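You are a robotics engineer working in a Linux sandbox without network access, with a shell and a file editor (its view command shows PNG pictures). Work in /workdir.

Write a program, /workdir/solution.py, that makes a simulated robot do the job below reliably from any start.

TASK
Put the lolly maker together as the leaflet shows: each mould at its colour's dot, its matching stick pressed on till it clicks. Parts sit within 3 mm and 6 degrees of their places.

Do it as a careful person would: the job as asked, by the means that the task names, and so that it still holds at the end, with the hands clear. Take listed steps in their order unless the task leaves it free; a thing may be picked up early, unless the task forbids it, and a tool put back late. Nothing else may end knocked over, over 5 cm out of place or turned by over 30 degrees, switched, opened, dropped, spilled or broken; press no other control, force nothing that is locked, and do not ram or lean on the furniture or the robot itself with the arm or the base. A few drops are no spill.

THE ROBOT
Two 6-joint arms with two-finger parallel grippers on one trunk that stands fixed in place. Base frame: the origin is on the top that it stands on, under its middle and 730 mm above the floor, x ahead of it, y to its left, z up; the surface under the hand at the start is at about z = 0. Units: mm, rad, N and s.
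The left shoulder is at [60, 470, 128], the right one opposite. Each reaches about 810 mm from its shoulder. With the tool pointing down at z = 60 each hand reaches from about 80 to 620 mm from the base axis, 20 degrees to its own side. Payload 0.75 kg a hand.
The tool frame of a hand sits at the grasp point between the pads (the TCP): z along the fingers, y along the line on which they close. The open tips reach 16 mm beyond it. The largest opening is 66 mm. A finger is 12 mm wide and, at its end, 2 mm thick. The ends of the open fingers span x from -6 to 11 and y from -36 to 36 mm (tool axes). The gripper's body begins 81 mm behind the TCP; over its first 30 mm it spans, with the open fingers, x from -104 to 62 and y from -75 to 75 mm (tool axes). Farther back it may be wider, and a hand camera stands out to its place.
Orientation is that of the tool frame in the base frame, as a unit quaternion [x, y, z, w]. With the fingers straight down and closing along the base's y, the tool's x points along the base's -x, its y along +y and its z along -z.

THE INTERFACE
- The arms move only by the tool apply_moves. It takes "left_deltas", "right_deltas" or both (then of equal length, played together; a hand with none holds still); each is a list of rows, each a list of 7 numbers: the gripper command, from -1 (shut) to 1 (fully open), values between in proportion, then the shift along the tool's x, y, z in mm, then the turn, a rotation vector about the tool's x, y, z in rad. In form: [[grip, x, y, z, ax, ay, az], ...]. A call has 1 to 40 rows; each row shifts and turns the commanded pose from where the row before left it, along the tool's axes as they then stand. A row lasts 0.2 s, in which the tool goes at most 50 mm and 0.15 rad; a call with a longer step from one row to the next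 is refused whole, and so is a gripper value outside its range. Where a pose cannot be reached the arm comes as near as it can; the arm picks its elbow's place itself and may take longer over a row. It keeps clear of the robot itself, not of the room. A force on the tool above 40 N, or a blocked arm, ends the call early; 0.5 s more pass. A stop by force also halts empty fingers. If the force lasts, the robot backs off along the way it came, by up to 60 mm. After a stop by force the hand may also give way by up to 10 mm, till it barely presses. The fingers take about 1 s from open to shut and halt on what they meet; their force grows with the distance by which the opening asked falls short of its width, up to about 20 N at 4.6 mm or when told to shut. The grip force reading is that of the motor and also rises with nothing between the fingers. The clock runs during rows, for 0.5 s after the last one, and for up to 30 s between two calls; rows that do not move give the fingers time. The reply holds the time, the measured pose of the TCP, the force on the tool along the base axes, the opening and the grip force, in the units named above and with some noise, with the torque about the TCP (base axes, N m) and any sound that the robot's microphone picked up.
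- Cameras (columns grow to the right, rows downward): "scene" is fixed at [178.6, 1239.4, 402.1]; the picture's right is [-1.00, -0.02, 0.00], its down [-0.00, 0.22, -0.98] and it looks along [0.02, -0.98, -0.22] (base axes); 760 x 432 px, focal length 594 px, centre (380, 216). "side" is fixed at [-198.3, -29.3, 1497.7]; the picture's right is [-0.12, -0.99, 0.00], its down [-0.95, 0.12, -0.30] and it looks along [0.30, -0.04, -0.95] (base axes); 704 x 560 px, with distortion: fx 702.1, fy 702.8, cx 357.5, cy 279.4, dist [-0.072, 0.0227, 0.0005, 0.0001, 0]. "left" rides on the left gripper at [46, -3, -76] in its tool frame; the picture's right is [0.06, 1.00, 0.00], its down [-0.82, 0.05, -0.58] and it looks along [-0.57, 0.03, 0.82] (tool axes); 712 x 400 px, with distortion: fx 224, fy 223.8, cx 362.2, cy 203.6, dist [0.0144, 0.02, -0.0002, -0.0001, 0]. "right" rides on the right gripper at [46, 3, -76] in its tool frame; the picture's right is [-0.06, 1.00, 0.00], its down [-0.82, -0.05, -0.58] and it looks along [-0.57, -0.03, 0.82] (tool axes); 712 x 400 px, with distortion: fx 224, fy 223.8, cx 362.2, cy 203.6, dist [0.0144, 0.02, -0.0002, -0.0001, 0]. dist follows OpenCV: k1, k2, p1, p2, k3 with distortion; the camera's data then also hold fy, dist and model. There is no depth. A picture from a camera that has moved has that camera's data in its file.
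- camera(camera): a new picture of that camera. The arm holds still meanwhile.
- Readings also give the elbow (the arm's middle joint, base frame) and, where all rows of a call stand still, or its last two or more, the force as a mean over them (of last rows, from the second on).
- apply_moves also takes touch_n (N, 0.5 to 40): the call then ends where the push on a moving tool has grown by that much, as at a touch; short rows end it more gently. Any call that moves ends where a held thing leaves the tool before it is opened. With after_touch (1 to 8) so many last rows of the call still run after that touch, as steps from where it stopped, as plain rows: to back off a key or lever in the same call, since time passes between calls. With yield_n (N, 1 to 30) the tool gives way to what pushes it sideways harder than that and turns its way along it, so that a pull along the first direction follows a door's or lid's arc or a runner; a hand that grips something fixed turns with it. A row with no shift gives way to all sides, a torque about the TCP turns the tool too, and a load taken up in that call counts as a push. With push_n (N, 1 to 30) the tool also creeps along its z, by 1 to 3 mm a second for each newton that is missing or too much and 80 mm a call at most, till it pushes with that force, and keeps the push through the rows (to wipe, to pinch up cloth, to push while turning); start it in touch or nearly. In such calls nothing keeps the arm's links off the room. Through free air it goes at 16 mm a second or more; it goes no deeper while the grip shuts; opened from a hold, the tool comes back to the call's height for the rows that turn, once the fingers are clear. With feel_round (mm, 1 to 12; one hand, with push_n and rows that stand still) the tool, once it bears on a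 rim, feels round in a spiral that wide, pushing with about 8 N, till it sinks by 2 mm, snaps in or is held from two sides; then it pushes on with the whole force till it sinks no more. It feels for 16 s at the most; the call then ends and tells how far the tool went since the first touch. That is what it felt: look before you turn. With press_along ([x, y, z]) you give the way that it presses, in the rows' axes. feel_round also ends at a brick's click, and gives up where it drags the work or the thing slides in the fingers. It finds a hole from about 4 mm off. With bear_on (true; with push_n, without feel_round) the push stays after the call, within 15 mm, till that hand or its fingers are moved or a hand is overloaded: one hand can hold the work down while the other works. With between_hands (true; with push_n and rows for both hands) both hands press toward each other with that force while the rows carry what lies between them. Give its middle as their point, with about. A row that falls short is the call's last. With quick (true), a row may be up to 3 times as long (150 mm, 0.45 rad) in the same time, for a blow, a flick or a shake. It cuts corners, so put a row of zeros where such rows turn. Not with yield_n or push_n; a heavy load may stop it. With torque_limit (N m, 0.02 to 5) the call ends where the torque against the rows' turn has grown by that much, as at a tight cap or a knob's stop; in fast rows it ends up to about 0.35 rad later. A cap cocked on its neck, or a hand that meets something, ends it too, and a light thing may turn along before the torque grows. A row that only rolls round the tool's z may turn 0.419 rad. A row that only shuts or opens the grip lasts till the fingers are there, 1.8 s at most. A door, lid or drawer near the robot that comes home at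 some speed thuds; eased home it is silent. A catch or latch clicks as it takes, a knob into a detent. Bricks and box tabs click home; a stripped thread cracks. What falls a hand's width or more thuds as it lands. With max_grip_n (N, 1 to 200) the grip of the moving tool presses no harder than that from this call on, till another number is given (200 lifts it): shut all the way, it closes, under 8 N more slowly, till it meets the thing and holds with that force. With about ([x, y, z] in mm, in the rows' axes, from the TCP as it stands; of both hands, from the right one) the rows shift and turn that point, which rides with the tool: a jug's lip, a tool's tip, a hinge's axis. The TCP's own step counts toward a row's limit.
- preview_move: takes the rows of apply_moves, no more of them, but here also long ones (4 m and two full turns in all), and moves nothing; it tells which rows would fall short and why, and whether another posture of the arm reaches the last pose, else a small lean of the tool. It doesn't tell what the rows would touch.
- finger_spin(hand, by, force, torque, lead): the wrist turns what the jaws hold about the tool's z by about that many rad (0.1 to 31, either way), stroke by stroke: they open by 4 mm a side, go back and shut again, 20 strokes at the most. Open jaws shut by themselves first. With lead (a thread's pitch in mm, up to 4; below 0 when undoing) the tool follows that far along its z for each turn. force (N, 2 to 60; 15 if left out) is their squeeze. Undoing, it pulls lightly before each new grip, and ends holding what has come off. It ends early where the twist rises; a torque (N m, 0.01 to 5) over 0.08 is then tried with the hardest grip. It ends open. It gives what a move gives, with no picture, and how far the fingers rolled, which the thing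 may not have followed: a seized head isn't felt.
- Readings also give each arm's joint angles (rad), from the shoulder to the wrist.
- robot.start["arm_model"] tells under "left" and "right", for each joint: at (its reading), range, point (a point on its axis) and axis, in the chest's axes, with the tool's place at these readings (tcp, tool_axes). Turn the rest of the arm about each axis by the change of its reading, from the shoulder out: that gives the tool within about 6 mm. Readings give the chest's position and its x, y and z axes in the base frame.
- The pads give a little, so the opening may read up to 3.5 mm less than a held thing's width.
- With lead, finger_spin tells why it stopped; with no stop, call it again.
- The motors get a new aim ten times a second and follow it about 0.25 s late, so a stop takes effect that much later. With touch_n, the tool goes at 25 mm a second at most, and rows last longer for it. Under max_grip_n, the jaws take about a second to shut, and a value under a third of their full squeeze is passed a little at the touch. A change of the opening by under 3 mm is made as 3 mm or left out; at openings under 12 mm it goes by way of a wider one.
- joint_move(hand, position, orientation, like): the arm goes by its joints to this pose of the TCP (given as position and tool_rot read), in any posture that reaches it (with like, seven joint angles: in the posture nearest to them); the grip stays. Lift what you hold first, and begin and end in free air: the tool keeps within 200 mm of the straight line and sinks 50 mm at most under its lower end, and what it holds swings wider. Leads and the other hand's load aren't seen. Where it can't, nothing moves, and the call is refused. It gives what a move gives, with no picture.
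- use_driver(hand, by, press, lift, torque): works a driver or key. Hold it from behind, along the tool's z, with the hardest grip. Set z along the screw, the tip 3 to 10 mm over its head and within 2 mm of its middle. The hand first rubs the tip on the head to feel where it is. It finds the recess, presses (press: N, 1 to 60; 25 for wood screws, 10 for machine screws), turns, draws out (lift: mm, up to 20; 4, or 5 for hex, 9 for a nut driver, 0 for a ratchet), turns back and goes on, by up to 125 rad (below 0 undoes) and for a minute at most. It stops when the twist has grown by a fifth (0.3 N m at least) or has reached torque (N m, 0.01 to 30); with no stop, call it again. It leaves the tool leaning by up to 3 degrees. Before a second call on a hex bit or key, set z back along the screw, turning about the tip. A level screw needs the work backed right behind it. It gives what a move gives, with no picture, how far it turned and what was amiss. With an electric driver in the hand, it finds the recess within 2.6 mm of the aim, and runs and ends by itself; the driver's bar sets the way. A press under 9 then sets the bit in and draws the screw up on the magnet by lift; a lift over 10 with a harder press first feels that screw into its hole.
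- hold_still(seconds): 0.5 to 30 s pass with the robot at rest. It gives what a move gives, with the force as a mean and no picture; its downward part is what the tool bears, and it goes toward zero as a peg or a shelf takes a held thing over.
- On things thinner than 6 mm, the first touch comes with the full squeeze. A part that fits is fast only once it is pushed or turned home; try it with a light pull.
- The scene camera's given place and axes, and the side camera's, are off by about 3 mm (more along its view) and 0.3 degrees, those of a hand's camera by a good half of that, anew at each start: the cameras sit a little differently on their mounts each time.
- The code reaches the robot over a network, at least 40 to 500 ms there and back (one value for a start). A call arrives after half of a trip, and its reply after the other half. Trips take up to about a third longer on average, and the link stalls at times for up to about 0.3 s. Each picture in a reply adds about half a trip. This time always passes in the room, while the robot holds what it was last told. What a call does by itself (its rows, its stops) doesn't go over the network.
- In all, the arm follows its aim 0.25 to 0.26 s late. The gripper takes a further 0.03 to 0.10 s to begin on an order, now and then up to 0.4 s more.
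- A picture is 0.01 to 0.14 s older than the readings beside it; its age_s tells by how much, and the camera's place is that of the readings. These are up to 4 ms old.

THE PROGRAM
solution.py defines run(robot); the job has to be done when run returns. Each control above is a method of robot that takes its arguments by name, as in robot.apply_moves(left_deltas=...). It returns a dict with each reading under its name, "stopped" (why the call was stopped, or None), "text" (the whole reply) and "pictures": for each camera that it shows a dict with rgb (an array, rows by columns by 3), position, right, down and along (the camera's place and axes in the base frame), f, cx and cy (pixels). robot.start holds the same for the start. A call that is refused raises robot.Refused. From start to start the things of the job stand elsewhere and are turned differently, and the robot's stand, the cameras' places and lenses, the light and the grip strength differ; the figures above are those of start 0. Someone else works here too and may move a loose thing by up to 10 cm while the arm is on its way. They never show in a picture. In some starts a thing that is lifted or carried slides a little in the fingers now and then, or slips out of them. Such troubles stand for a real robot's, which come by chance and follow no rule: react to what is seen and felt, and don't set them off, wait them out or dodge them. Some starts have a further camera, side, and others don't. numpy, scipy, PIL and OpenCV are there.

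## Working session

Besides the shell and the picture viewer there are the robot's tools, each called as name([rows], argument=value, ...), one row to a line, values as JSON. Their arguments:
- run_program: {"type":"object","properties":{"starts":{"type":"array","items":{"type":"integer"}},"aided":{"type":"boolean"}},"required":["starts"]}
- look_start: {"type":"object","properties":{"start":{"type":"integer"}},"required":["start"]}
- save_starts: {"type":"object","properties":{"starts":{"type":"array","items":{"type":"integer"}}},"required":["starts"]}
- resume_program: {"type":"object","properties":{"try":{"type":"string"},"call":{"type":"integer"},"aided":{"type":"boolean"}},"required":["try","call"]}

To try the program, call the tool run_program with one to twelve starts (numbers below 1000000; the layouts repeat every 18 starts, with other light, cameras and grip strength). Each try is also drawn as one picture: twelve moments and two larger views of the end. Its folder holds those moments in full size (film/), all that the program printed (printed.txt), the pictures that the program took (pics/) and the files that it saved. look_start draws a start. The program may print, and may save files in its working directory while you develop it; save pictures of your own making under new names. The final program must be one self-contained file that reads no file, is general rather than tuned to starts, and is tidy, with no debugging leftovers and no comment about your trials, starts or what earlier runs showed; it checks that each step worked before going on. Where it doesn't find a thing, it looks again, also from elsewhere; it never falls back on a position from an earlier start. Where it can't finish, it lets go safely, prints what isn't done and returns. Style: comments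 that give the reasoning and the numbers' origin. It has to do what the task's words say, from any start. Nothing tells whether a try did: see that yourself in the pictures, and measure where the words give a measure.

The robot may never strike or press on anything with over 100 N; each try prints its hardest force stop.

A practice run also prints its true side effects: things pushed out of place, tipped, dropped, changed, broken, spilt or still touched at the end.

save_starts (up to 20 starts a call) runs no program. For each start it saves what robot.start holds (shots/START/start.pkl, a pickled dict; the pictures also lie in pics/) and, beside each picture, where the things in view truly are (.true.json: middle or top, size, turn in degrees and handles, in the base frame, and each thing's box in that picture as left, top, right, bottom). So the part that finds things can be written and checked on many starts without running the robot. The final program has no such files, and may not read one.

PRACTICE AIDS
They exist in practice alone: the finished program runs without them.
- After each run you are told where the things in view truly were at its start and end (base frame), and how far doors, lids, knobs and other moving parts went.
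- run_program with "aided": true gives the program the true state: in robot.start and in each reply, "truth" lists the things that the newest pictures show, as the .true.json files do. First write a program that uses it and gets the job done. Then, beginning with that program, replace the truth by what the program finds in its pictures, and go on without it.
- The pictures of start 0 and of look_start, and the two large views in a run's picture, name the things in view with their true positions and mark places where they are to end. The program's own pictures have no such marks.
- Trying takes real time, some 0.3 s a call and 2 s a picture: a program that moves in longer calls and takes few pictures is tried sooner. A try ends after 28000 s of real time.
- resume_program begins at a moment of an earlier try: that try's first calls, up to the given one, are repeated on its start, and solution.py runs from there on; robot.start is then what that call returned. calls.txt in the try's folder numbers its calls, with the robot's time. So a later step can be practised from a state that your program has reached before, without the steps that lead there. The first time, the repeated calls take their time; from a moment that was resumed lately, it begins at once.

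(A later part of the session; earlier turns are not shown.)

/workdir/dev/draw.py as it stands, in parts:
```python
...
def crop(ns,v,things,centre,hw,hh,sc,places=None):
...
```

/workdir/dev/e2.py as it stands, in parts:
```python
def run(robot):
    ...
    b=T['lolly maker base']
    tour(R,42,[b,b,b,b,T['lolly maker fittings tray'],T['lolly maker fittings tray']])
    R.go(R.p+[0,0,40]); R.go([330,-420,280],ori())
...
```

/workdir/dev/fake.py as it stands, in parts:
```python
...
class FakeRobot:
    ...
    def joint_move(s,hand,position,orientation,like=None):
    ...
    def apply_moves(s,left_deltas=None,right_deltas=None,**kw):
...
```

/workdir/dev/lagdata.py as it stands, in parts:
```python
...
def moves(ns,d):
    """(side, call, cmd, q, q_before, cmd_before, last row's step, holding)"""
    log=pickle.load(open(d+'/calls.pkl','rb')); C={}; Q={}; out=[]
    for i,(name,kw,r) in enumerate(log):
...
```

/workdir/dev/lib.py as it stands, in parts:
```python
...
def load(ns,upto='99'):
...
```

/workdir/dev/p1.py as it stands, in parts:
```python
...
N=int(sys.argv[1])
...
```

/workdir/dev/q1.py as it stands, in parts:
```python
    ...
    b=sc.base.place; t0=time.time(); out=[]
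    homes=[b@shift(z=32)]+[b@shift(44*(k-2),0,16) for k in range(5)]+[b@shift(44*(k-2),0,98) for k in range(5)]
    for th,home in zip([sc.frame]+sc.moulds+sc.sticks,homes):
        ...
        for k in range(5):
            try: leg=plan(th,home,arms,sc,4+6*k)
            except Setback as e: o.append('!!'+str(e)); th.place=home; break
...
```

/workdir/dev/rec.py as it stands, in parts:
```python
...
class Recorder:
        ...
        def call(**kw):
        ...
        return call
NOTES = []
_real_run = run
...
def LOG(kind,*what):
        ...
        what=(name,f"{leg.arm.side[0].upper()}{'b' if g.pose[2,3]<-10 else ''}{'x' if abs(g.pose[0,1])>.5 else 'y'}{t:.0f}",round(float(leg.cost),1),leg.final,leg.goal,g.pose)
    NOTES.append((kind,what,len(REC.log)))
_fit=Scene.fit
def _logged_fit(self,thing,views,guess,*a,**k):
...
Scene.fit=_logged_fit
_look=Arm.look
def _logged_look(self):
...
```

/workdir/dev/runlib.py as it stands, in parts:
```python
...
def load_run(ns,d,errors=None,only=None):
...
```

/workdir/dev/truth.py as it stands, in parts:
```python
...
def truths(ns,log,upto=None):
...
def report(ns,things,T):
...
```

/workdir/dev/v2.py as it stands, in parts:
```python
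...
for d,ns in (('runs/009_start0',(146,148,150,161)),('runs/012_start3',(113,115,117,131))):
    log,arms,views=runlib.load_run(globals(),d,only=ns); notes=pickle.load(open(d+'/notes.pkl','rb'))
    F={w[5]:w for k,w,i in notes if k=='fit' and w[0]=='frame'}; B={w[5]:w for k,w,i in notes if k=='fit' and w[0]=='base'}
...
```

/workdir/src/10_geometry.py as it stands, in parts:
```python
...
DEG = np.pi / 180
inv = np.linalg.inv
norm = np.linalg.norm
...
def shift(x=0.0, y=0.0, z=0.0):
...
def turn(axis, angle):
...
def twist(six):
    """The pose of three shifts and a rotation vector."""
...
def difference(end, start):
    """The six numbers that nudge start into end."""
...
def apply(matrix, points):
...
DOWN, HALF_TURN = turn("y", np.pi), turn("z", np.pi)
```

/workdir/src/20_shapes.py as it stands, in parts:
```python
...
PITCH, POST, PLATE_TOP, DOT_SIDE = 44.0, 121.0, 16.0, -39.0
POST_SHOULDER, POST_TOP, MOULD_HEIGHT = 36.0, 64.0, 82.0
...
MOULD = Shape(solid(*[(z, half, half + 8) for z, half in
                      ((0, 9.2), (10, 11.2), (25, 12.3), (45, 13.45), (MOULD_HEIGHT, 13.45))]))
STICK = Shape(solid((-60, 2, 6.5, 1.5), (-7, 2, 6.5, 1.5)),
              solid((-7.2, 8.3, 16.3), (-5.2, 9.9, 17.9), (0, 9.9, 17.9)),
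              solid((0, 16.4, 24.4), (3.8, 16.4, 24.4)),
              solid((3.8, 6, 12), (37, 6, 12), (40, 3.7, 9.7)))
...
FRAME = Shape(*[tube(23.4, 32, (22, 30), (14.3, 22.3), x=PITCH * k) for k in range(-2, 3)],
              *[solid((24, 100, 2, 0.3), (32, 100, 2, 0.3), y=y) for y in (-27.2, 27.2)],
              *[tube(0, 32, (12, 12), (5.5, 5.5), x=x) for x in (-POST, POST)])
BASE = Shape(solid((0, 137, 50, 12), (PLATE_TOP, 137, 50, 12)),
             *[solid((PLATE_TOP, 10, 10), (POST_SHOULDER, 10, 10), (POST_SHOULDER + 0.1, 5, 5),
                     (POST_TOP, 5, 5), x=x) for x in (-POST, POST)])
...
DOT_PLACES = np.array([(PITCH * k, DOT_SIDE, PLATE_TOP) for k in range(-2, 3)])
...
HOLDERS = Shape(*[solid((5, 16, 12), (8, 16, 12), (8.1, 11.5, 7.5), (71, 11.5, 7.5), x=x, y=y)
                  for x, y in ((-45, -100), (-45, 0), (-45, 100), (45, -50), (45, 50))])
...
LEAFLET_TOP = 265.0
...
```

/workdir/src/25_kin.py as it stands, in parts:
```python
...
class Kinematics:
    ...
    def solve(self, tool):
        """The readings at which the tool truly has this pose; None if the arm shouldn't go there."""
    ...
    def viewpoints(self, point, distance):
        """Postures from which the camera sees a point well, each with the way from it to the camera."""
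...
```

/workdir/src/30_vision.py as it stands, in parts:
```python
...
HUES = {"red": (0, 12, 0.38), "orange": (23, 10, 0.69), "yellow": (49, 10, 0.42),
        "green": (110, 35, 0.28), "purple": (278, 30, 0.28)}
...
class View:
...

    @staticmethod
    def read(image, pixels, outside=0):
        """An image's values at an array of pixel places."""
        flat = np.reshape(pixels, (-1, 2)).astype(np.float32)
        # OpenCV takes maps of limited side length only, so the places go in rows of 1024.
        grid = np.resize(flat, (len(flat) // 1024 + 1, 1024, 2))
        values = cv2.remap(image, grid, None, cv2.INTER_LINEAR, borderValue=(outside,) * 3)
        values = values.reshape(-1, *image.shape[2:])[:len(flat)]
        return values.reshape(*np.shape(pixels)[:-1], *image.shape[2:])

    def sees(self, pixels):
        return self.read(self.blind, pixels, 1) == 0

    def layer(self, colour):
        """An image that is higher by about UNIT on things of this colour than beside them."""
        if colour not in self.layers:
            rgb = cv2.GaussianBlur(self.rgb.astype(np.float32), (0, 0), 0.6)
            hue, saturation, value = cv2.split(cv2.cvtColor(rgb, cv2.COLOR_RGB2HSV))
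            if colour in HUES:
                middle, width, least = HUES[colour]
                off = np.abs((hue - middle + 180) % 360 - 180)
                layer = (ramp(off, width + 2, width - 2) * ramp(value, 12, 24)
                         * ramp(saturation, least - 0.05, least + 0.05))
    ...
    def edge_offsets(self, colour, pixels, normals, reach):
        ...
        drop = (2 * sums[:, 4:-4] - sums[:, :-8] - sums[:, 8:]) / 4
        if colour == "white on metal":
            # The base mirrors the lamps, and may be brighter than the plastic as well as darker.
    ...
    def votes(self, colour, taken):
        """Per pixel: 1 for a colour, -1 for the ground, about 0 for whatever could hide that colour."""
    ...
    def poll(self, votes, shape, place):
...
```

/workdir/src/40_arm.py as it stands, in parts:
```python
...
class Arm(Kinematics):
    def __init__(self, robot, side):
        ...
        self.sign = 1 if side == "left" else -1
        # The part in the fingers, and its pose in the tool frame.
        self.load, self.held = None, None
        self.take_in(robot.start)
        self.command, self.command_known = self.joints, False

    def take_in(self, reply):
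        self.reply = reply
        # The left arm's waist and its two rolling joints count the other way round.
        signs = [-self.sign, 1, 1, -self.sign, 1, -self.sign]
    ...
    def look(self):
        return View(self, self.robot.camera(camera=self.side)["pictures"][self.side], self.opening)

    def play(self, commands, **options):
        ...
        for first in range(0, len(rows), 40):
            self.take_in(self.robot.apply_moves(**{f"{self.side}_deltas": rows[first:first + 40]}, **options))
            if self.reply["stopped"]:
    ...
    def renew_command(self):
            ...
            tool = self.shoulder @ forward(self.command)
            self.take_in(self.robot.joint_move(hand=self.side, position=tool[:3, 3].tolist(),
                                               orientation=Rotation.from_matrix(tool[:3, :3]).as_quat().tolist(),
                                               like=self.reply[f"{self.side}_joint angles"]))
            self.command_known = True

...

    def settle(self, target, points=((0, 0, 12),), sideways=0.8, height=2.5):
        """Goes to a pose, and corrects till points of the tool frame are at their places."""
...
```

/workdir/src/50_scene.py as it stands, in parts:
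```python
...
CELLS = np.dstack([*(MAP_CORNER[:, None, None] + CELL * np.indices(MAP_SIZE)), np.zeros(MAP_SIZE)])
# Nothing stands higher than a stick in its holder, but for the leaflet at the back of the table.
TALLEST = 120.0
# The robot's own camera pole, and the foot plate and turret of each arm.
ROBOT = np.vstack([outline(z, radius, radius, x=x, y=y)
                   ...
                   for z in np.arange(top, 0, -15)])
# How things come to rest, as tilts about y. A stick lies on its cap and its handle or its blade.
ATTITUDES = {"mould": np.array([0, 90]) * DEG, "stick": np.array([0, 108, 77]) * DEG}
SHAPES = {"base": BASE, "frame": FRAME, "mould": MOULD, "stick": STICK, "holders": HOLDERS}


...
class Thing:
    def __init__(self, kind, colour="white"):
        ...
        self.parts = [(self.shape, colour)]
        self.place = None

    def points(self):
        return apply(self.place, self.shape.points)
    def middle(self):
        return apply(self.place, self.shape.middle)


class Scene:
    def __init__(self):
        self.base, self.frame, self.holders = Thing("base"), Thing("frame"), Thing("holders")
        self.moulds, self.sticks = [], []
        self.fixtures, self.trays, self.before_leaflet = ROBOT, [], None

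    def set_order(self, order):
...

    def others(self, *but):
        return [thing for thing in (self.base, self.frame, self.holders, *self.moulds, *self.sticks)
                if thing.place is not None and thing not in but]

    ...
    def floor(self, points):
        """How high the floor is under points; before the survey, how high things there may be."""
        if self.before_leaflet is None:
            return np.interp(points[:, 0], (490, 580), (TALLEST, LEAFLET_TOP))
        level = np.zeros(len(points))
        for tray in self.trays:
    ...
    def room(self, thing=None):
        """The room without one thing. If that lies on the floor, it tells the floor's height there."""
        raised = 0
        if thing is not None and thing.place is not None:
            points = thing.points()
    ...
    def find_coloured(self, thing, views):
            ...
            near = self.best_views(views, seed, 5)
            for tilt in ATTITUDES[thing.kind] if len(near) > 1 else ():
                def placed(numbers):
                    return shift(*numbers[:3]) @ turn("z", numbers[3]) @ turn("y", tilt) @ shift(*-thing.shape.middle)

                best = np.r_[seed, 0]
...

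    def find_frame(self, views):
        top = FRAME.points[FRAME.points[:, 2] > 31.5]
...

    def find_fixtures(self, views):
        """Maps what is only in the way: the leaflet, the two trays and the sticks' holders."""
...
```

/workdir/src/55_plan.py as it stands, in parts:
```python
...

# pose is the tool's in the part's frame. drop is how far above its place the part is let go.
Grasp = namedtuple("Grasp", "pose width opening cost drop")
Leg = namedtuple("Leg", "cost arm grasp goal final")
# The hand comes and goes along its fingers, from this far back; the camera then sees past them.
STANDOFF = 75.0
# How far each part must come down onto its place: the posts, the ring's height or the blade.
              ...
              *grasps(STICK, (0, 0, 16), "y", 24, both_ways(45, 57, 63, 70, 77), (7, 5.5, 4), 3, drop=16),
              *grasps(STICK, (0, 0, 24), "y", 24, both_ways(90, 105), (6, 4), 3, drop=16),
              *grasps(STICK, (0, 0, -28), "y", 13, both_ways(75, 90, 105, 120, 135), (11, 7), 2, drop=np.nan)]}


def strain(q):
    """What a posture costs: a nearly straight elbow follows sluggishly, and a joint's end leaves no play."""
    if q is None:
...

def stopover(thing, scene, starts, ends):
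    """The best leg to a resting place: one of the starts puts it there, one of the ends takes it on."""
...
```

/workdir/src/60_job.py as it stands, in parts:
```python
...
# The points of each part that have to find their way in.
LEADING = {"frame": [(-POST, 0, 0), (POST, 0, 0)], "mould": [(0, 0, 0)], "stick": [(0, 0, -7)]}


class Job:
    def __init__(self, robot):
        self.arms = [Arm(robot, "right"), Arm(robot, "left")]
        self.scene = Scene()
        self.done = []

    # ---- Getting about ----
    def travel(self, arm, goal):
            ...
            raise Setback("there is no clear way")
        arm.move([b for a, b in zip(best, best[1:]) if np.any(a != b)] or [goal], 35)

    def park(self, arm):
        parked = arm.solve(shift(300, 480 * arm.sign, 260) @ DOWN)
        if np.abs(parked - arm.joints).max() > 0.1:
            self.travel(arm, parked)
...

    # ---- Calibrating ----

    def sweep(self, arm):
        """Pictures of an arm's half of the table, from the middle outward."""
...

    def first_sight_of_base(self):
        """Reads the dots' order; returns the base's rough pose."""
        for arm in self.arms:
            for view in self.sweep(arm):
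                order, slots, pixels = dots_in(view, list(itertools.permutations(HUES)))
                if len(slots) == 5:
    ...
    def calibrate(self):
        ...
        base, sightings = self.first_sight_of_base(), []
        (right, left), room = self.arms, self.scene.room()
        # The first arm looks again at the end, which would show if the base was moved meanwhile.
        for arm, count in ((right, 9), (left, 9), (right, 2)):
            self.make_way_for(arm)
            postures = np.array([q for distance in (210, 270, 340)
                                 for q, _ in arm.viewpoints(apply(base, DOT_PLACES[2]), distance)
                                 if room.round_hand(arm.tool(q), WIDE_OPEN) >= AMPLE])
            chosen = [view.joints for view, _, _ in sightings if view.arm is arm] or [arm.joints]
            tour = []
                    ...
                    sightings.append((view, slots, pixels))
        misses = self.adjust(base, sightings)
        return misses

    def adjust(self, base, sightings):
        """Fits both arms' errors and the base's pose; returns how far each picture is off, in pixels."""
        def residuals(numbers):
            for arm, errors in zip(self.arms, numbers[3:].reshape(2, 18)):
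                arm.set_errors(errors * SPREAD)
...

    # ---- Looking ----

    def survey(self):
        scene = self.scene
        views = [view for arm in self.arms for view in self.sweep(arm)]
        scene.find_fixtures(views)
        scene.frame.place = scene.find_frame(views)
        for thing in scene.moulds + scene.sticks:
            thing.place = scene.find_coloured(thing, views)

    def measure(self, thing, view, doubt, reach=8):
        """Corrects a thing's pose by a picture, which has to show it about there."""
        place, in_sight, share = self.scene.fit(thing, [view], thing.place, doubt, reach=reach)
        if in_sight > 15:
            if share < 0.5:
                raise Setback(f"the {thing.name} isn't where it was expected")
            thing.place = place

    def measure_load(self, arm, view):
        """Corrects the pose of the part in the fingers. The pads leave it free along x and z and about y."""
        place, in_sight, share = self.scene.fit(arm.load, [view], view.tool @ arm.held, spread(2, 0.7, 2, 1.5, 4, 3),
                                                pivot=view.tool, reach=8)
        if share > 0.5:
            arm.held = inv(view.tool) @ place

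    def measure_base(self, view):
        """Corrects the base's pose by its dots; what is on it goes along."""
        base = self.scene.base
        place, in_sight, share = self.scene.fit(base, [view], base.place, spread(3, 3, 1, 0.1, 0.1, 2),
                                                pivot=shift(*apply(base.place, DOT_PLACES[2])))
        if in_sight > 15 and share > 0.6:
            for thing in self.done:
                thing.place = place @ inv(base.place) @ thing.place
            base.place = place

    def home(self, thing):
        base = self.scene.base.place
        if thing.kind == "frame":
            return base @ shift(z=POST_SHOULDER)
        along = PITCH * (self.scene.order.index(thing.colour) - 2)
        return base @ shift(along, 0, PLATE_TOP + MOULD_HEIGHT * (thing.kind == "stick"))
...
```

```bash
cd /workdir && python3 - <<'EOF'
p='src/30_vision.py'; s=open(p).read()
s=s.replace('if colour == "white on metal":','if colour == "white":')
open(p,'w').write(s)

p='src/40_arm.py'; s=open(p).read()
s=s.replace('''        # The part in the fingers, and its pose in the tool frame.
        self.load, self.held = None, None
''','''        # The part in the fingers and its pose in the tool frame; the sounds since they were cleared.
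        self.load, self.held, self.heard = None, None, []
''')
s=s.replace('''    def take_in(self, reply):
        self.reply = reply
''','''    def call(self, control, **arguments):
        try:
            reply = getattr(self.robot, control)(**arguments)
        except self.robot.Refused as refusal:
            self.command_known = False
            raise Setback(f"the robot refused a call: {refusal}") from None
        self.heard += reply.get("heard") or []
        return reply

    def take_in(self, reply):
        self.reply = reply
''')
s=s.replace('self.robot.camera(camera=self.side)','self.call("camera", camera=self.side)')
s=s.replace('self.take_in(self.robot.apply_moves(**{f"{self.side}_deltas": rows[first:first + 40]}, **options))','self.take_in(self.call("apply_moves", **{f"{self.side}_deltas": rows[first:first + 40]}, **options))')
s=s.replace('''            self.take_in(self.robot.joint_move(hand=self.side, position=tool[:3, 3].tolist(),
                                               orientation=Rotation.from_matrix(tool[:3, :3]).as_quat().tolist(),
                                               like=self.reply[f"{self.side}_joint angles"]))
''','''            self.take_in(self.call("joint_move", hand=self.side, position=tool[:3, 3].tolist(),
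                                   orientation=Rotation.from_matrix(tool[:3, :3]).as_quat().tolist(),
                                   like=self.reply[f"{self.side}_joint angles"]))
''')
s=s.replace('''    def settle(self''','''    def headroom(self, tool, most):
        """How far, up to most, the arm can raise the tool from a pose."""
        return next((rise for rise in np.arange(most, 0, -5) if self.solve(shift(z=rise) @ tool) is not None), 0)

    def rise(self, most):
        height = self.headroom(self.pose(), most)
        if height:
            self.line(shift(z=height) @ self.pose(), 10)

    def settle(self''')
open(p,'w').write(s)

p='src/45_room.py'; s=open(p).read()
open(p,'w').write(s)

p='src/50_scene.py'; s=open(p).read()
s=s.replace('''# Nothing stands higher than a stick in its holder, but for the leaflet at the back of the table.
TALLEST = 120.0
''','')
s=s.replace('''# How things come to rest, as tilts about y. A stick lies on its cap and its handle or its blade.
ATTITUDES = {"mould": np.array([0, 90]) * DEG, "stick": np.array([0, 108, 77]) * DEG}
SHAPES = {"base": BASE, "frame": FRAME, "mould": MOULD, "stick": STICK, "holders": HOLDERS}
''','''# The room for all that is known without looking: nothing stands higher than a stick on its mould,
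# but for the leaflet at the back of the table.
UNSEEN = Room(ROBOT, lambda points: np.interp(points[:, 0], (490, 580), (140, LEAFLET_TOP)))
SHAPES = {"base": BASE, "frame": FRAME, "mould": MOULD, "stick": STICK, "holders": HOLDERS}


def resting(kind, axis, *angles):
    """Poses of a part that is tilted about an axis and touches the level z = 0."""
    tilts = [turn(axis, angle * DEG) for angle in angles]
    return [shift(z=-apply(tilt, SHAPES[kind].vertices)[:, 2].min()) @ tilt for tilt in tilts]


# How parts come to rest, by the faces of their convex hulls. A stick lies on its cap and handle or
# its cap and blade, or stands in a holder or a mould.
ATTITUDES = {"frame": resting("frame", "x", 0, 52, 180), "mould": resting("mould", "y", 0, 90, 180),
             "stick": resting("stick", "y", 108, 77, 0)}
''')
s=s.replace('''        self.place = None

    def points(self):''','''        self.place, self.seated = None, False
        # How often each pair of an arm and a grasp has failed with it.
        self.failures = Counter()

    def points(self):''')
s=s.replace('''        return apply(self.place, self.shape.middle)


class Scene''','''        return apply(self.place, self.shape.middle)

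    def distance(self, place):
        """How far it is from a pose, in mm and in degrees. It is the same after half a turn."""
        angle = min(norm(difference(self.place @ way, place)[3:]) for way in (np.eye(4), HALF_TURN))
        return norm(self.middle() - apply(place, self.shape.middle)), angle / DEG


class Scene''')
s=s.replace('''    def others(self, *but):''','''    def parts(self):
        """The loose parts in the leaflet's order, which goes along the row of dots."""
        return [self.frame, *self.moulds, *self.sticks]

    def home(self, thing):
        if thing.kind == "frame":
            return self.base.place @ shift(z=POST_SHOULDER)
        along = PITCH * (self.order.index(thing.colour) - 2)
        return self.base.place @ shift(along, 0, PLATE_TOP + MOULD_HEIGHT * (thing.kind == "stick"))

    def at_home(self, thing):
        """Whether a part is on its post, in its ring or in its mould, even if not all the way down."""
        if thing.place is None:
            return False
        distance, angle = thing.distance(self.home(thing))
        return distance < 22 and angle < 30

    def move_base(self, place):
        """What is on the base goes along with it."""
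        if self.base.place is not None:
            for thing in filter(self.at_home, self.parts()):
                thing.place = place @ inv(self.base.place) @ thing.place
        self.base.place = place

    def others(self, *but):''')
s=s.replace('''(self.base, self.frame, self.holders, *self.moulds, *self.sticks)
                if''','''(self.base, self.holders, *self.parts()) if''').replace('''self.parts()) if thing.place is not None and thing not in but]''','''self.parts())
                if thing.place is not None and thing not in but]''')
s=s.replace('''        """How high the floor is under points; before the survey, how high things there may be."""
        if self.before_leaflet is None:
            return np.interp(points[:, 0], (490, 580), (TALLEST, LEAFLET_TOP))
''','''        """How high the floor is under points."""
''')
s=s.replace('''        raised = 0
        if thing is not None''','''        if not self.trays:
            return UNSEEN
        raised = 0
        if thing is not None''')
s=s.replace('''    @staticmethod
    def best_views''','''    def fit_near(self, thing, views, guess, doubt, pivot, steps, reach):
        """Like fit; but if that goes badly, also from the guess moved by each twist about the pivot."""
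        best = self.fit(thing, views, guess, doubt, pivot, reach)
        for step in steps:
            if best[2] > (0.66 if thing.kind == "frame" else 0.85):
                break
            other = self.fit(thing, views, pivot @ twist(step) @ inv(pivot) @ guess, doubt, pivot, reach)
            if other[1] > 0.6 * best[1] and other[2] > best[2] + 0.08:
                best = other
        return best

    @staticmethod
    def best_views''')
s=s.replace('''            for tilt in ATTITUDES[thing.kind] if len(near) > 1 else ():
                def placed(numbers):
                    return shift(*numbers[:3]) @ turn("z", numbers[3]) @ turn("y", tilt) @ shift(*-thing.shape.middle)
''','''            for attitude in ATTITUDES[thing.kind] if len(near) > 1 else ():
                centred = shift(*-apply(attitude, thing.shape.middle)) @ attitude

                def placed(numbers):
                    return shift(*numbers[:3]) @ turn("z", numbers[3]) @ centred
''')
a=s.index('    def find_frame'); b=s.index('    def find_fixtures')
s=s[:a]+'''    def views_of(self, thing, views, place):
        ends = (-100, 0, 100) if thing.kind in ("frame", "base") else (0,)
        near = [view for x in ends
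                for view in self.best_views(views, apply(place, thing.shape.middle + [x, 0, 0]), 6 - len(ends))]
        return list(dict.fromkeys(near))

    def find_frame(self, views):
        """Looks for the pattern of the frame's rings from above, in each attitude."""
        fits = []
        for attitude in ATTITUDES["frame"]:
            rings = apply(attitude, FRAME.points[FRAME.points[:, 2] > 27])
            around = field(-140, 140, 42) + [0, rings[:, 1].mean(), 0]
            around = around[cKDTree(rings[:, :2]).query(around[:, :2])[0] > 5]
            _, place = best_match(overhead(views, "thin white", rings[:, 2].mean() + 3), rings, around,
                                  np.arange(0, 360, 3) * DEG, self.before_leaflet)
            place = shift(z=3) @ place @ attitude
            fits.append(self.fit(self.frame, self.views_of(self.frame, views, place), place,
                                 spread(6, 6, 4, 5, 5, 3), reach=4))
        place, _, share = max(fits, key=lambda fit: fit[2])
        return place if share > 0.55 else None

    def find_base(self, views):
        """Finds the base by its dots; tells whether it did."""
        rows = [(view, *dots_in(view, [self.order])[1:]) for view in views]
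        view, slots, pixels = max(rows, key=lambda row: len(row[1]))
        if len(slots):
            self.move_base(base_at(view, slots, pixels))
            place, _, share = self.fit(self.base, [row[0] for row in rows if len(row[1])], self.base.place,
                                       spread(5, 5, 0.5, 0.1, 0.1, 3))
            self.move_base(place)
        return len(slots) > 0

    def find_parts(self, views):
        """Looks for each part where it was last known, then for the missing ones everywhere."""
        for thing in self.parts():
            near = [] if thing.place is None else self.views_of(thing, views, thing.place)
            place, in_sight, share = self.fit(thing, near, thing.place, spread(2, 2, 2, 3, 3, 4)) if near else (None, 0, 0)
            # Little shows of a frame that is filled with moulds, but they keep it where it is.
            if not (thing.kind == "frame" and thing.seated and self.moulds[0].seated):
                thing.place = place if in_sight > 30 and share > 0.55 else None
        for thing in self.parts():
            if thing.place is None:
                thing.place = self.find_frame(views) if thing.kind == "frame" else self.find_coloured(thing, views)
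            thing.seated = thing.seated and self.at_home(thing) and thing.distance(self.home(thing))[0] < 6

'''+s[b:]
open(p,'w').write(s)

p='src/55_plan.py'; s=open(p).read()
s=s.replace('''# pose is the tool's in the part's frame. drop is how far above its place the part is let go.
Grasp = namedtuple("Grasp", "pose width opening cost drop")
Leg =''','''@dataclass(eq=False)
class Grasp:
    pose: np.ndarray    # the tool's, in the part's frame
    width: float
    opening: float
    cost: float
    drop: float         # how far above its place the part is let go; nan if it can't go there so


Leg =''')
s=s.replace('''              *grasps(STICK, (0, 0, 24), "y", 24, both_ways(90, 105), (6, 4), 3, drop=16),
              *grasps(STICK, (0, 0, -28), "y", 13, both_ways(75, 90, 105, 120, 135), (11, 7), 2, drop=np.nan)]}
''','''              *grasps(STICK, (0, 0, 24), "y", 24, both_ways(90, 105), (6, 4), 3, drop=16),
              *grasps(STICK, (0, 0, 31), "y", 24, both_ways(108, 120), (5,), 5, drop=np.nan),
              *grasps(STICK, (0, 0, 2), "y", 48.8, both_ways(75, 90, 108, 120, 135), (8,), 7, drop=np.nan),
              *[grasp for z, cost in ((-18, 2), (-28, 2), (-42, 4)) for grasp in grasps(
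                  STICK, (0, 0, z), "y", 13, both_ways(75, 90, 105, 120, 135), (11, 7), cost, drop=np.nan)]]}
''')
a=s.index('def stopover')
s=s[:a]+'''def stopover(thing, scene, attitude, starts, ends):
    """The best leg to a resting place: one of the starts puts it there, one of the ends takes it on."""
    room, bare = scene.room(thing), Room(np.zeros((0, 3)), lambda points: 0)
    stages = [[leg for leg in legs if bare.round_hand(attitude @ leg.grasp.pose, leg.grasp.opening) > 1][:12]
              for legs in (starts, ends) if legs]
    places = []
    for crowding, place in resting_places(thing, attitude, room) if all(stages) else ():
        # Postures are quick to judge, and give a least cost by which to spare most clearance checks.
        least = crowding + sum(min(leg.cost + strain(leg.arm.solve(place @ leg.grasp.pose)) for leg in legs)
                               for legs in stages)
        places.append((least, crowding, place))
    best = NO_LEG
    for least, crowding, place in sorted(places, key=lambda one: one[0])[:150]:
        if least < best.cost:
            first, *onward = [cheapest(leg._replace(cost=leg.cost + handling(leg.arm, leg.grasp, place, room, 60))
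                                       for leg in legs) for legs in stages]
            cost = crowding + first.cost + sum(leg.cost for leg in onward)
            best = cheapest([best, Leg(cost, first.arm, first.grasp, place, False)])
    return best


def cheapest(legs):
    return min(legs, key=lambda leg: leg.cost, default=NO_LEG)


def plan(thing, arms, scene, reluctance):
    """The next leg for a part; a stopover is chosen only if it saves more than reluctance."""
    room, home = scene.room(thing), scene.home(thing)
    # A part that is already on its way in needs no lift, and a stick then needs a hand that can press.
    inside = scene.at_home(thing)
    way_in = 12 if inside else WAY_IN[thing.kind] + 10
    starts, ends, direct = [], [], []
    for arm, grasp in itertools.product(arms, GRASPS[thing.kind]):
        cost = grasp.cost + 3 * thing.failures[arm, grasp]
        start = cost + handling(arm, grasp, thing.place, room, 12 if inside else 70)
        starts.append(Leg(start, arm, grasp, None, False))
        if grasp.drop == 0 or (grasp.drop > 0 and not inside):
            final = []
            for goal in (shift(z=grasp.drop) @ home @ way for way in (np.eye(4), HALF_TURN)):
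                # The camera has the dots in sight only from their own side of the base.
                behind = apply(inv(home) @ goal @ grasp.pose, arm.mount[:3, 3])[1] > 0
                if not inside or goal[:3, 0] @ thing.place[:3, 0] > 0:
                    end = handling(arm, grasp, goal, room, way_in - grasp.drop) + grasp.drop / 4 + 3 * behind
                    final.append(Leg(end, arm, grasp, goal, True))
            leg = cheapest(final)
            ends.append(leg._replace(cost=leg.cost + cost))
            direct.append(leg._replace(cost=leg.cost + start))
    starts, ends = ([leg for leg in sorted(legs, key=lambda leg: leg.cost) if leg.cost < np.inf]
                    for legs in (starts, ends))
    if not starts or not ends:
        raise Setback(f"no hand can {'reach the place of' if starts else 'take'} the {thing.name}")
    best = cheapest(direct)
    if best.cost < (np.inf if inside else starts[0].cost + ends[0].cost + reluctance):
        return best
    # Where no one stopover will do, a part is at least brought out into the open.
    usual, tilted, _ = ATTITUDES[thing.kind]
    for attitude, onward in ((usual, ends), (tilted, ends), (usual, [])):
        relay = stopover(thing, scene, attitude, starts, onward)
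        best = cheapest([best, relay._replace(cost=relay.cost + reluctance)])
        if best.cost < np.inf:
            return best
    raise Setback(f"there is no way to bring the {thing.name} to its place")


'''
s=s.replace('''Leg = namedtuple("Leg", "cost arm grasp goal final")
''','''Leg = namedtuple("Leg", "cost arm grasp goal final")
NO_LEG = Leg(np.inf, None, None, None, False)
''')
open(p,'w').write(s)

p='src/60_job.py'; s=open(p).read()
s=s.replace('''        self.scene = Scene()
        self.done = []
''','''        self.scene, self.calibrated = Scene(), False
        self.random = np.random.default_rng(0)
        # While a part is in the fingers: the leg that would put it back.
        self.way_back = None
''')
a=s.index('    @staticmethod\n    def highest'); b=s.index('    # ---- Calibrating')
s=s[:a]+s[b:]
s=s.replace('''        arm.move([b for a, b in zip(best, best[1:]) if np.any(a != b)] or [goal], 35)
''','''        arm.move([b for a, b in zip(best, best[1:]) if np.any(a != b)] or [goal], 35)
        if np.abs(arm.joints - goal).max() > 0.05:
            arm.command_known = False
            raise Setback("the arm didn't get where it was sent")
''')
a=s.index('    def sweep'); b=s.index('    def first_sight_of_base')
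s=s[:a]+'''    @staticmethod
    def high_postures(arm, point, distances):
        """Postures from which a point is seen, with the hand clear of whatever may stand on the table."""
        return np.array([q for distance in distances for q, _ in arm.viewpoints(point, distance)
                         if UNSEEN.round_hand(arm.tool(q), WIDE_OPEN) >= AMPLE])

    def sweep(self, arm, from_elsewhere):
        """Pictures of an arm's half of the table, from the middle outward."""
        self.make_way_for(arm)
        stops = [(195, -25), (245, -8), (335, -5), (370, 15)]
        for y in (0, 200, 400, 600) if from_elsewhere else (90, 300, 510):
            for x, lean in stops:
                if from_elsewhere:
                    postures = self.high_postures(arm, (2 * x - 280, y * arm.sign, 20), (270, 340))
                    posture = self.random.choice(postures) if len(postures) else arm.joints
                else:
                    posture = arm.solve(shift(x, y * arm.sign, 225) @ turn("y", -lean * DEG) @ DOWN)
                self.travel(arm, posture)
                yield arm.look()
            stops.reverse()

'''+s[b:]
s=s.replace('''        for arm in self.arms:
            for view in self.sweep(arm):
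                order''','''        for from_elsewhere, arm in itertools.product((False, True), self.arms):
            for view in self.sweep(arm, from_elsewhere):
                order''')
s=s.replace('''        (right, left), room = self.arms, self.scene.room()
''','''        right, left = self.arms
''')
s=s.replace('''            postures = np.array([q for distance in (210, 270, 340)
                                 for q, _ in arm.viewpoints(apply(base, DOT_PLACES[2]), distance)
                                 if room.round_hand(arm.tool(q), WIDE_OPEN) >= AMPLE])
''','''            postures = self.high_postures(arm, apply(base, DOT_PLACES[2]), (230, 280, 340))
''')
s=s.replace('''        misses = self.adjust(base, sightings)
        return misses
''','''        misses = self.adjust(base, sightings)
        LOG("cal", {a.side: a.errors.copy() for a in self.arms}, misses)
        fewest = min(sum(view.arm is arm for view, _, _ in sightings) for arm in self.arms)
        if fewest < 5 or np.sum(misses > 1.5) > 1:
            raise Setback("the pictures of the base don't agree")
        self.calibrated = True
''')
a=s.index('    # ---- Looking ----')
s=s[:a]+'''    # ---- Looking ----

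    def survey(self):
        """Finds everything on the table anew, looking from other places while something is missing."""
        scene, views = self.scene, []
        for from_elsewhere in (False, True, True):
            views += [view for arm in self.arms for view in self.sweep(arm, from_elsewhere)]
            scene.find_fixtures(views)
            if scene.find_base(views):
                scene.find_parts(views)
                LOG("survey", {t.name: t.place for t in scene.others()}, [t.name for t in scene.parts() if t.place is None])
                if all(thing.place is not None for thing in scene.parts()):
                    break

    def measure(self, thing, view, doubt, reach=8):
        """Corrects a thing's pose by a picture, which has to show it about there."""
        place, in_sight, share = self.scene.fit_near(thing, [view], thing.place, doubt, shift(*thing.middle()),
                                                     SMALL_SHIFTS, reach)
        if in_sight > 15:
            if share < 0.55:
                raise Setback(f"the {thing.name} isn't where it was expected")
            thing.place = place

    def measure_load(self, arm, view):
        """Corrects the pose of the part in the fingers. The pads leave it free along x and z and about y."""
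        thing = arm.load
        thing.place, _, share = self.scene.fit_near(thing, [view], view.tool @ arm.held, spread(2, 0.7, 2, 1.5, 4, 3),
                                                    view.tool, SLIDES, 8)
        if share < 0.5:
            raise Setback(f"the {thing.name} doesn't sit in the fingers as it did")
        arm.held = inv(view.tool) @ thing.place

    def measure_base(self, view):
        """Corrects the base's pose by its dots, and checks by them and its moulds that it wasn't moved."""
        scene = self.scene
        place, in_sight, share = scene.fit(scene.base, [view], scene.base.place, spread(3, 3, 0.5, 0.1, 0.1, 2),
                                           pivot=shift(*apply(scene.base.place, DOT_PLACES[2])), reach=8)
        if in_sight > 25 and share > 0.6:
            scene.move_base(place)
            return
        fits = [scene.fit(mould, [view], mould.place, spread(2, 2, 2, 2, 2, 2)) for mould in scene.moulds if mould.seated]
        if max([in_sight] + [fit[1] for fit in fits]) > 25 and not any(fit[1] > 15 and fit[2] > 0.6 for fit in fits):
            raise Setback("the base isn't where it was")

    # ---- Handling ----

    def take(self, arm, thing, grasp):
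        """Comes to a part along the fingers, measuring it twice on the way, and grips it."""
        self.make_way_for(arm)
        arm.asked_opening = grasp.opening
        standoff = thing.place @ grasp.pose @ shift(z=-STANDOFF)
        self.travel(arm, arm.solve(standoff))
        self.measure(thing, arm.look(), spread(3, 3, 3, 4, 4, 4))
        try:
            arm.settle(thing.place @ grasp.pose @ shift(z=-28), sideways=1.5)
            self.measure(thing, arm.look(), spread(1.5, 1.5, 1.5, 2, 2, 2), reach=5)
            tool = thing.place @ grasp.pose
            if arm.feel(tool, tool[:3, 2], (21, 14, 8, 3)) > 10:
                raise Setback(f"something holds up the fingers on their way to the {thing.name}")
            arm.settle(tool, sideways=1.2, height=1.2)
            arm.set_fingers(0)
            # The pads give by up to 3.5 mm.
            if not -5 < arm.opening - grasp.width < 3:
                raise Setback(f"the fingers didn't close on the {thing.name} as meant")
        except Setback:
            arm.set_fingers(grasp.opening)
            arm.line(standoff)
            raise
        self.way_back = Leg(0, arm, grasp, thing.place, False)
        arm.load, arm.held, arm.heard = thing, inv(arm.pose()) @ thing.place, []
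        # The pads have brought it to their middle.
        arm.held = shift(y=-apply(arm.held, grasp.pose[:3, 3])[1]) @ arm.held

    def bring_over(self, arm, goal, height):
        """Lifts the part in the fingers and carries it to about that height over a goal."""
        tool = goal @ inv(arm.held)
        self.travel(arm, arm.solve(shift(z=arm.headroom(tool, height)) @ tool))

    def set_down(self, arm, goal):
        """Lowers the part in the fingers onto the floor."""
        arm.settle(shift(z=14) @ goal @ inv(arm.held), sideways=2)
        if arm.feel(goal @ inv(arm.held), -UP, (8, 4, 2, 0, -2, -4)) > 6:
            raise Setback(f"the {arm.load.name} didn't come down to the table")

    def put_in(self, leg, way_in):
        """Lowers the part in the fingers into its place from way_in above it, trying anew if it catches."""
        arm, thing, scene = leg.arm, leg.arm.load, self.scene
        on_base = inv(scene.base.place) @ leg.goal

        def tool(rise=0):
            return shift(z=rise) @ scene.base.place @ on_base @ inv(arm.held)

        def check():
            view = arm.look()
            self.measure_load(arm, view)
            self.measure_base(view)

        check()
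        for _ in range(4):
            arm.settle(tool(way_in + 7), sideways=2)
            check()
            leading = apply(arm.held, LEADING[thing.kind])
            arm.settle(tool(way_in + 4), leading, 1.0 if thing.kind == "frame" else 1.3)
            if leg.grasp.drop:
                down = arm.feel(tool(), -UP, np.arange(way_in, -1, -way_in / 6)) < 4
            elif thing.kind == "stick":
                down = arm.feel(tool(), -UP, np.arange(way_in, 12, -6)) < 22 and self.press(arm, tool(), leading)
            else:
                short = arm.feel(tool(), -UP, [*np.arange(way_in - 1, 3, -6), 2, 0, -2, -4, -6, -8, -10])
                LOG("short", round(short, 1), arm.force)
                down = abs(short) < 4.5
            if down:
                return
            LOG("retry")
            arm.line(shift(z=way_in + 7 - (arm.pose() - tool())[2, 3]) @ arm.pose(), 6)
        raise Setback(f"the {thing.name} doesn't go down to its place")

    @staticmethod
    def press(arm, tool, leading):
        """Presses a stick on, a little harder with each step; tells whether it clicked."""
        if arm.force[2] < BEARING:
            arm.settle(shift(z=10) @ tool, leading, 1.0)
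        for height in np.r_[7, 5, np.arange(3, -24, -1.5)]:
            clicked = any(word in sound for sound in arm.heard for word in ("snap", "click"))
            # A push fit takes up to 25 N. Where the plug bears on the rim, more force won't help.
            on_rim = (arm.pose() - tool)[2, 3] > 5 and arm.force[2] > 20
            if clicked or on_rim or arm.force[2] > 35:
                break
            arm.line(shift(z=height) @ tool)
        LOG("press", clicked, height, (arm.pose() - tool)[:3, 3], arm.force, arm.heard)
        arm.line(shift(z=0.5) @ arm.pose())
        return clicked

    def release(self, arm, grasp):
        thing, arm.load = arm.load, None
        thing.place = arm.pose() @ arm.held
        arm.set_fingers(grasp.opening)
        arm.line(arm.pose() @ shift(z=-STANDOFF))

    def do_leg(self, thing, leg):
        arm, scene = leg.arm, self.scene
        inside = scene.at_home(thing) and leg.final
        self.take(arm, thing, leg.grasp)
        way_in = 4 if inside else WAY_IN[thing.kind] - leg.grasp.drop
        if not inside:
            arm.rise(80)
            self.measure_load(arm, arm.look())
            self.bring_over(arm, leg.goal, way_in + 50 if leg.final else 60)
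        if leg.final:
            self.put_in(leg, way_in)
        else:
            self.measure_load(arm, arm.look())
            self.set_down(arm, leg.goal)
        self.release(arm, leg.grasp)
        if leg.final and leg.grasp.drop:
            # It may have fallen onto the rim or have stayed as it was; the next look will tell.
            thing.place = shift(z=8) @ scene.home(thing)
            return
        self.measure(thing, arm.look(), spread(3, 3, 3, 5, 5, 6))
        if leg.final:
            distance, angle = thing.distance(scene.home(thing))
            LOG("seated", round(distance, 1), round(angle, 1))
            thing.seated = distance < 5 and angle < 8

    def bring_home(self, thing):
        if thing.place is None:
            raise Setback(f"the {thing.name} isn't in sight")
        for legs in range(6):
            leg = plan(thing, self.arms, self.scene, 4 + 6 * legs)
            LOG("leg", thing.name, leg)
            # It counts as failed till it is known not to have.
            thing.failures[leg.arm, leg.grasp] += 1
            self.do_leg(thing, leg)
            thing.failures[leg.arm, leg.grasp] -= 1
            if thing.seated:
                return
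        raise Setback(f"the {thing.name} doesn't get to its place")

    # ---- Recovering ----

    def free_hands(self):
        """Gets the hands empty and up. A part that is still held goes back to where it came from."""
        for arm in self.arms:
            if arm.load and arm.opening < self.way_back.grasp.width - 6:
                arm.load.place, arm.load = None, None
                arm.set_fingers(self.way_back.grasp.opening)
            if arm.pose()[2, 3] < 200:
                arm.rise(80)
            if arm.load:
                try:
                    self.bring_over(arm, self.way_back.goal, 120)
                    self.set_down(arm, self.way_back.goal)
                finally:
                    self.release(arm, self.way_back.grasp)
            arm.asked_opening = WIDE_OPEN

    def run(self):
        """Each round begins with a look at everything; the job is done when that finds all in place."""
        for _ in range(25):
            try:
                self.free_hands()
                if not self.calibrated:
                    self.calibrate()
                self.survey()
                missing = [thing for thing in self.scene.parts() if not thing.seated]
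                if not missing:
                    break
                for thing in missing:
                    self.bring_home(thing)
            except Setback as setback:
                LOG("setback", str(setback))
                print(f"Looking again, as {setback}.")
        self.free_hands()
        for arm in self.arms:
            self.park(arm)
        missing = [thing.name for thing in self.scene.parts() if not thing.seated]
        print(f"Not in place: {', '.join(missing)}." if missing else "The lolly maker is put together.")


def run(robot):
    Job(robot).run()
'''
s=s.replace('''"stick": [(0, 0, -7)]}
''','''"stick": [(0, 0, -7)]}
# Other starts for a fit: where a part may have rolled to, and how it may have slid in the fingers.
SMALL_SHIFTS = [sign * 7 * axis for axis in np.eye(6)[2::-1] for sign in (1, -1)]
SLIDES = [spread(x, 0, z, 0, angle, 0) for x, z in ((0, 0), (0, 6), (5, 0), (-5, 0), (0, 12))
          for angle in (0, 12, -12, 25, -25)][1:]
''')
open(p,'w').write(s)

p='dev/rec.py'; s=open(p).read()
s=s.replace("    NOTES.append((kind,what,len(REC.log)))","""    if kind=='cal': NOTES.append(('misses',(len(what[1]),np.sort(what[1])[-3:].round(1)),len(REC.log))); what=what[0]
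    if kind=='survey': NOTES.append(('missing',what[1:],len(REC.log))); what=what[0]
    NOTES.append((kind,what,len(REC.log)))
    if kind=='setback': pickle.dump(REC.log, open("calls.pkl", "wb")); pickle.dump(NOTES, open("notes.pkl", "wb"))
    if kind=='setback' and sum(n[0]=='setback' for n in NOTES)>=MAXSET: raise RuntimeError('too many setbacks')""")
s=s.replace("NOTES = []","NOTES = []; MAXSET = 5")
a=s.index('_fit=Scene.fit'); b=s.index('_look=Arm.look')
s=s[:a]+'''_DEPTH=[0]
def _wrap(name):
    f=getattr(Scene,name)
    def g(self,thing,views,guess,*a,**k):
        _DEPTH[0]+=1
        try: r=f(self,thing,views,guess,*a,**k)
        finally: _DEPTH[0]-=1
        if len(views)==1 and not _DEPTH[0]: NOTES.append(('fit',(thing.name,guess,*r,views[0].n),len(REC.log)))
        return r
    setattr(Scene,name,g)
_wrap('fit'); _wrap('fit_near')
'''+s[b:]
open(p,'w').write(s)

p='dev/q1.py'; s=open(p).read()
s=s.replace("plan(th,home,arms,sc,4+6*k)","plan(th,arms,sc,4+6*k)").replace("b@shift(z=32)","b@shift(z=36)")
open(p,'w').write(s)
EOF
./build.sh dev/rec.py && cat dev/p1.py && python3 dev/q3.py | sed -e 's/([-0-9,t]*)//g' | tr '\n' ';' && python3 dev/q1.py 0 13 14
```

```text
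import sys,time; sys.path.insert(0,'dev'); import lib,runlib,truth; lib.load(globals())
N=int(sys.argv[1])
for d in sys.argv[2:]:
    log,arms,views=runlib.load_run(globals(),d)
    vs=list(views.values())[-N:]
    T=truth.truths(globals(),log)
    sc=Scene(); sc.set_order(tuple(HUES)); t0=time.time()
    sc.find_fixtures(vs)
    sc.frame.place=sc.find_frame(vs)
    for th in sc.moulds+sc.sticks: th.place=sc.find_coloured(th,vs)
    print(d,round(time.time()-t0),'s holders',round(sc.share,2),truth.report(globals(),[sc.frame]+sc.moulds+sc.sticks,T))
0 r:13 o:73 y:40 g:87 p:70;1 r:37 o:81 y:15 g:46 p:48;2 r:53 o:87 y:38 g:42 p:41;3 r:29 o:64 y:32 g:69 p:88;4 r:15 o:41 y:24 g:21 p:18;5 r:37 o:41 y:40 g:51 p:72;6 unseen o:37 y:16 g:35 p:53;7 r:52 o:40 y:54 g:28 p:47;8 r:60 o:15 y:64 g:51 p:42;9 r:20 o:65 y:59 g:54 p:15;10 r:19 o:91 y:44 g:65 p:48;11 r:29 o:36 y:79 g:19 p:29;12 r:43 o:23 y:36 g:61 p:82;13 r:27 o:86 y:44 g:60 p:6(12, 'by90');14 r:12 o:42 y:7(13, 'by135') g:73 p:4(8, 'by90');15 r:19 o:34 y:83 g:53 p:21;16 r:15 o:8 y:35 g:53 p:51;17 r:61 o:57 y:17 g:41 p:17;{'frame': 30, 'mould': 62, 'stick': 226}
0 27s ff:Lx0(8)@120,-60>Rx0(1) rm:Ly0(5) om:Ly15(7) ym:Ly30(8) gm:Ly30(9) pm:Lx0(12)@180,0>Ry0(5) rs:Rby135(27)@420,0>Ly70(13)>Rx0(3) os:Ry63(14)>Rx0(3) ys:Rby135(28)@120,-210>Ry63(14)>Rx0(3) gs:Ry77(14)>Rx0(3) ps:Rx0(3)
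13 38s ff:Lx0(9)@120,60>Rx0(1) rm:Ly15(7) om:Ly30(9) ym:Lx0(12)@180,0>Ry0(5) gm:Lx0(12)@180,0>Ry0(5) pm:Lx0(12)@180,0>Ry0(5) rs:Rby90(27)@150,0>Ly70(13)>Rx0(3) os:Ry63(14)>Rx0(3) ys:Ry70(21)>Rx0(3) gs:Rby105(27)@150,30>Ry77(14)>Rx0(3) ps:Rby90(32)@420,-30>Ry77(13)>Rx0(3)
14 29s ff:Lx0(9)@120,60>Rx0(1) rm:Ly0(5) om:Ly15(7) ym:Ly30(8) gm:Ly30(9) pm:Ry30(10) rs:Rby105(30)@420,-60>Ly70(13)>Rx0(3) os:Ry63(14)>Rx0(3) ys:Ry105(36)@420,-30>Ry63(14)>Rx0(3) gs:Ry70(13)>Rx0(3) ps:Rby90(28)@420,-30>Ry77(13)>Rx0(3)
```

```bash
cd /workdir && cat > dev/p1.py <<'EOF'
import sys,time,pickle; sys.path.insert(0,'dev'); import lib,runlib,truth; lib.load(globals(),'55')
# p1.py K run...: replays the K-th survey of runs offline from scratch
K=int(sys.argv[1])
for d in sys.argv[2:]:
    notes=pickle.load(open(d+'/notes.pkl','rb')); sv=[n for n in notes if n[0]=='survey']
    log=pickle.load(open(d+'/calls.pkl','rb')); end=sv[K][2] if sv else len(log)
    cams=[i for i in range(end) if log[i][0]=='camera'][-24:]
    log,arms,views=runlib.load_run(globals(),d,only=cams); vs=list(views.values())
    T=truth.truths(globals(),log,end)
    sc=Scene(); sc.set_order(tuple(HUES)); t0=time.time()
    sc.find_fixtures(vs); sc.find_base(vs); sc.find_parts(vs)
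    h=T['lolly maker fittings tray']
    print(d[5:],round(time.time()-t0),'s holders',(sc.holders.place[:2,3]-h['centre'][:2]).round(),truth.report(globals(),[sc.base]+sc.parts(),T))
EOF
python3 dev/p1.py 0 runs/012_start0 runs/012_start3 runs/008_start1 runs/008_start13 runs/008_start14 runs/008_start2 2>&1 | tail
```

```text
012_start0 12 s holders [-2. -1.] bb:0.8/0 ff:0.6/1 rm:1.0/1 om:12.0/175 ym:0.4/1 gm:0.9/1 pm:0.9/2 rs:0.5/0 os:1.9/1 ys:0.3/1 gs:0.6/1 ps:0.7/0
012_start3 12 s holders [-7. -3.] bb:0.4/0 ff:0.5/0 rm:0.5/1 om:2.8/1 ym:0.8/0 gm:0.7/1 pm:0.7/0 rs:1.0/2 os:0.6/1 ys:1.1/1 gs:0.9/0 ps:1.3/2
008_start1 12 s holders [4. 4.] bb:0.3/0 ff:1.5/0 rm:0.7/2 om:1.4/6 ym:1.1/2 gm:0.7/1 pm:1.7/3 rs:0.7/1 os:0.4/2 ys:0.6/1 gs:1.4/0 ps:1.1/2
008_start13 12 s holders [-3. -1.] bb:12.9/3 ff:2.6/1 rm:2.0/2 om:6.1/9 yellow mould:NONE gm:2.0/1 pm:0.3/1 red stick:NONE orange stick:NONE yellow stick:NONE green stick:NONE purple stick:NONE
008_start14 12 s holders [-4. -6.] bb:1.0/0 ff:1.2/1 rm:0.6/1 om:1.2/3 ym:0.7/0 gm:0.7/1 pm:1.3/1 rs:1.2/2 os:1.0/2 ys:1.5/1 gs:1.5/4 ps:1.6/1
008_start2 12 s holders [ -4. -11.] bb:24.8/0 frame:NONE red mould:NONE om:15.7/2 ym:23.4/5 green mould:NONE purple mould:NONE red stick:NONE orange stick:NONE yellow stick:NONE green stick:NONE purple stick:NONE
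```

```bash
cd /workdir && cat > dev/p5.py <<'EOF'
import sys,time,pickle; sys.path.insert(0,'dev'); import lib,runlib,truth,draw; lib.load(globals(),'55')
tiles=[]
for d in sys.argv[1:]:
    notes=pickle.load(open(d+'/notes.pkl','rb')); sv=[n for n in notes if n[0]=='survey']
    log=pickle.load(open(d+'/calls.pkl','rb')); end=sv[0][2] if sv else len(log)
    cams=[i for i in range(end) if log[i][0]=='camera'][-24:]
    log,arms,views=runlib.load_run(globals(),d,only=cams); vs=list(views.values())
    sc=Scene(); sc.set_order(tuple(HUES)); sc.find_fixtures(vs); sc.find_base(vs)
    A=ATTITUDES['mould']
    for th in sc.moulds:
        o=[]
        for a in (A[0],A[2]):
            ATTITUDES['mould']=[a]; p=sc.find_coloured(th,vs)
            if p is None: o.append('none'); continue
            near=sc.best_views(vs,apply(p,th.shape.middle),5); _,n,s=sc.fit(th,near,p,spread(2,2,2,2,2,2))
            po=np.mean([v.poll(v.votes(th.colour,0),th.shape,p) for v in near])
            o.append(f"n{n} sh{s:.2f} poll{po:.0f} zmin{apply(p,th.shape.vertices)[:,2].min():.0f}")
            if th.colour=='orange' and len(tiles)<2: tiles.append(np.hstack([draw.crop(globals(),v,[th],apply(p,th.shape.middle),50,50,2,places=[p]) for v in near]))
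        print(d[5:],th.colour,' | '.join(o))
    ATTITUDES['mould']=A
cv2.imwrite('v/t.png',np.vstack(tiles)[...,::-1])
EOF
python3 dev/p5.py runs/012_start0 runs/012_start3 runs/008_start1
```

```text
012_start0 red n287 sh0.71 poll2383 zmin5 | none
012_start0 orange n207 sh0.49 poll1311 zmin4 | n214 sh0.51 poll1163 zmin14
012_start0 yellow n261 sh0.96 poll2205 zmin5 | n266 sh0.58 poll1896 zmin13
012_start0 green n307 sh0.68 poll2369 zmin6 | none
012_start0 purple n281 sh0.52 poll2053 zmin5 | n280 sh0.50 poll1852 zmin13
012_start3 red n298 sh0.76 poll2313 zmin5 | none
012_start3 orange n269 sh0.71 poll1672 zmin-3 | n266 sh0.62 poll1532 zmin4
012_start3 yellow n250 sh0.77 poll2164 zmin5 | n254 sh0.53 poll1900 zmin13
012_start3 green n299 sh0.76 poll2583 zmin5 | none
012_start3 purple n268 sh0.89 poll2215 zmin5 | n273 sh0.64 poll1956 zmin12
008_start1 red n285 sh0.87 poll2590 zmin4 | n289 sh0.63 poll2323 zmin12
008_start1 orange n260 sh0.77 poll1939 zmin4 | n237 sh0.61 poll2180 zmin9
008_start1 yellow n362 sh0.98 poll3021 zmin1 | none
008_start1 green n281 sh0.91 poll2610 zmin5 | n280 sh0.60 poll2329 zmin11
008_start1 purple n124 sh0.75 poll1951 zmin-1 | n128 sh0.66 poll1644 zmin8
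```

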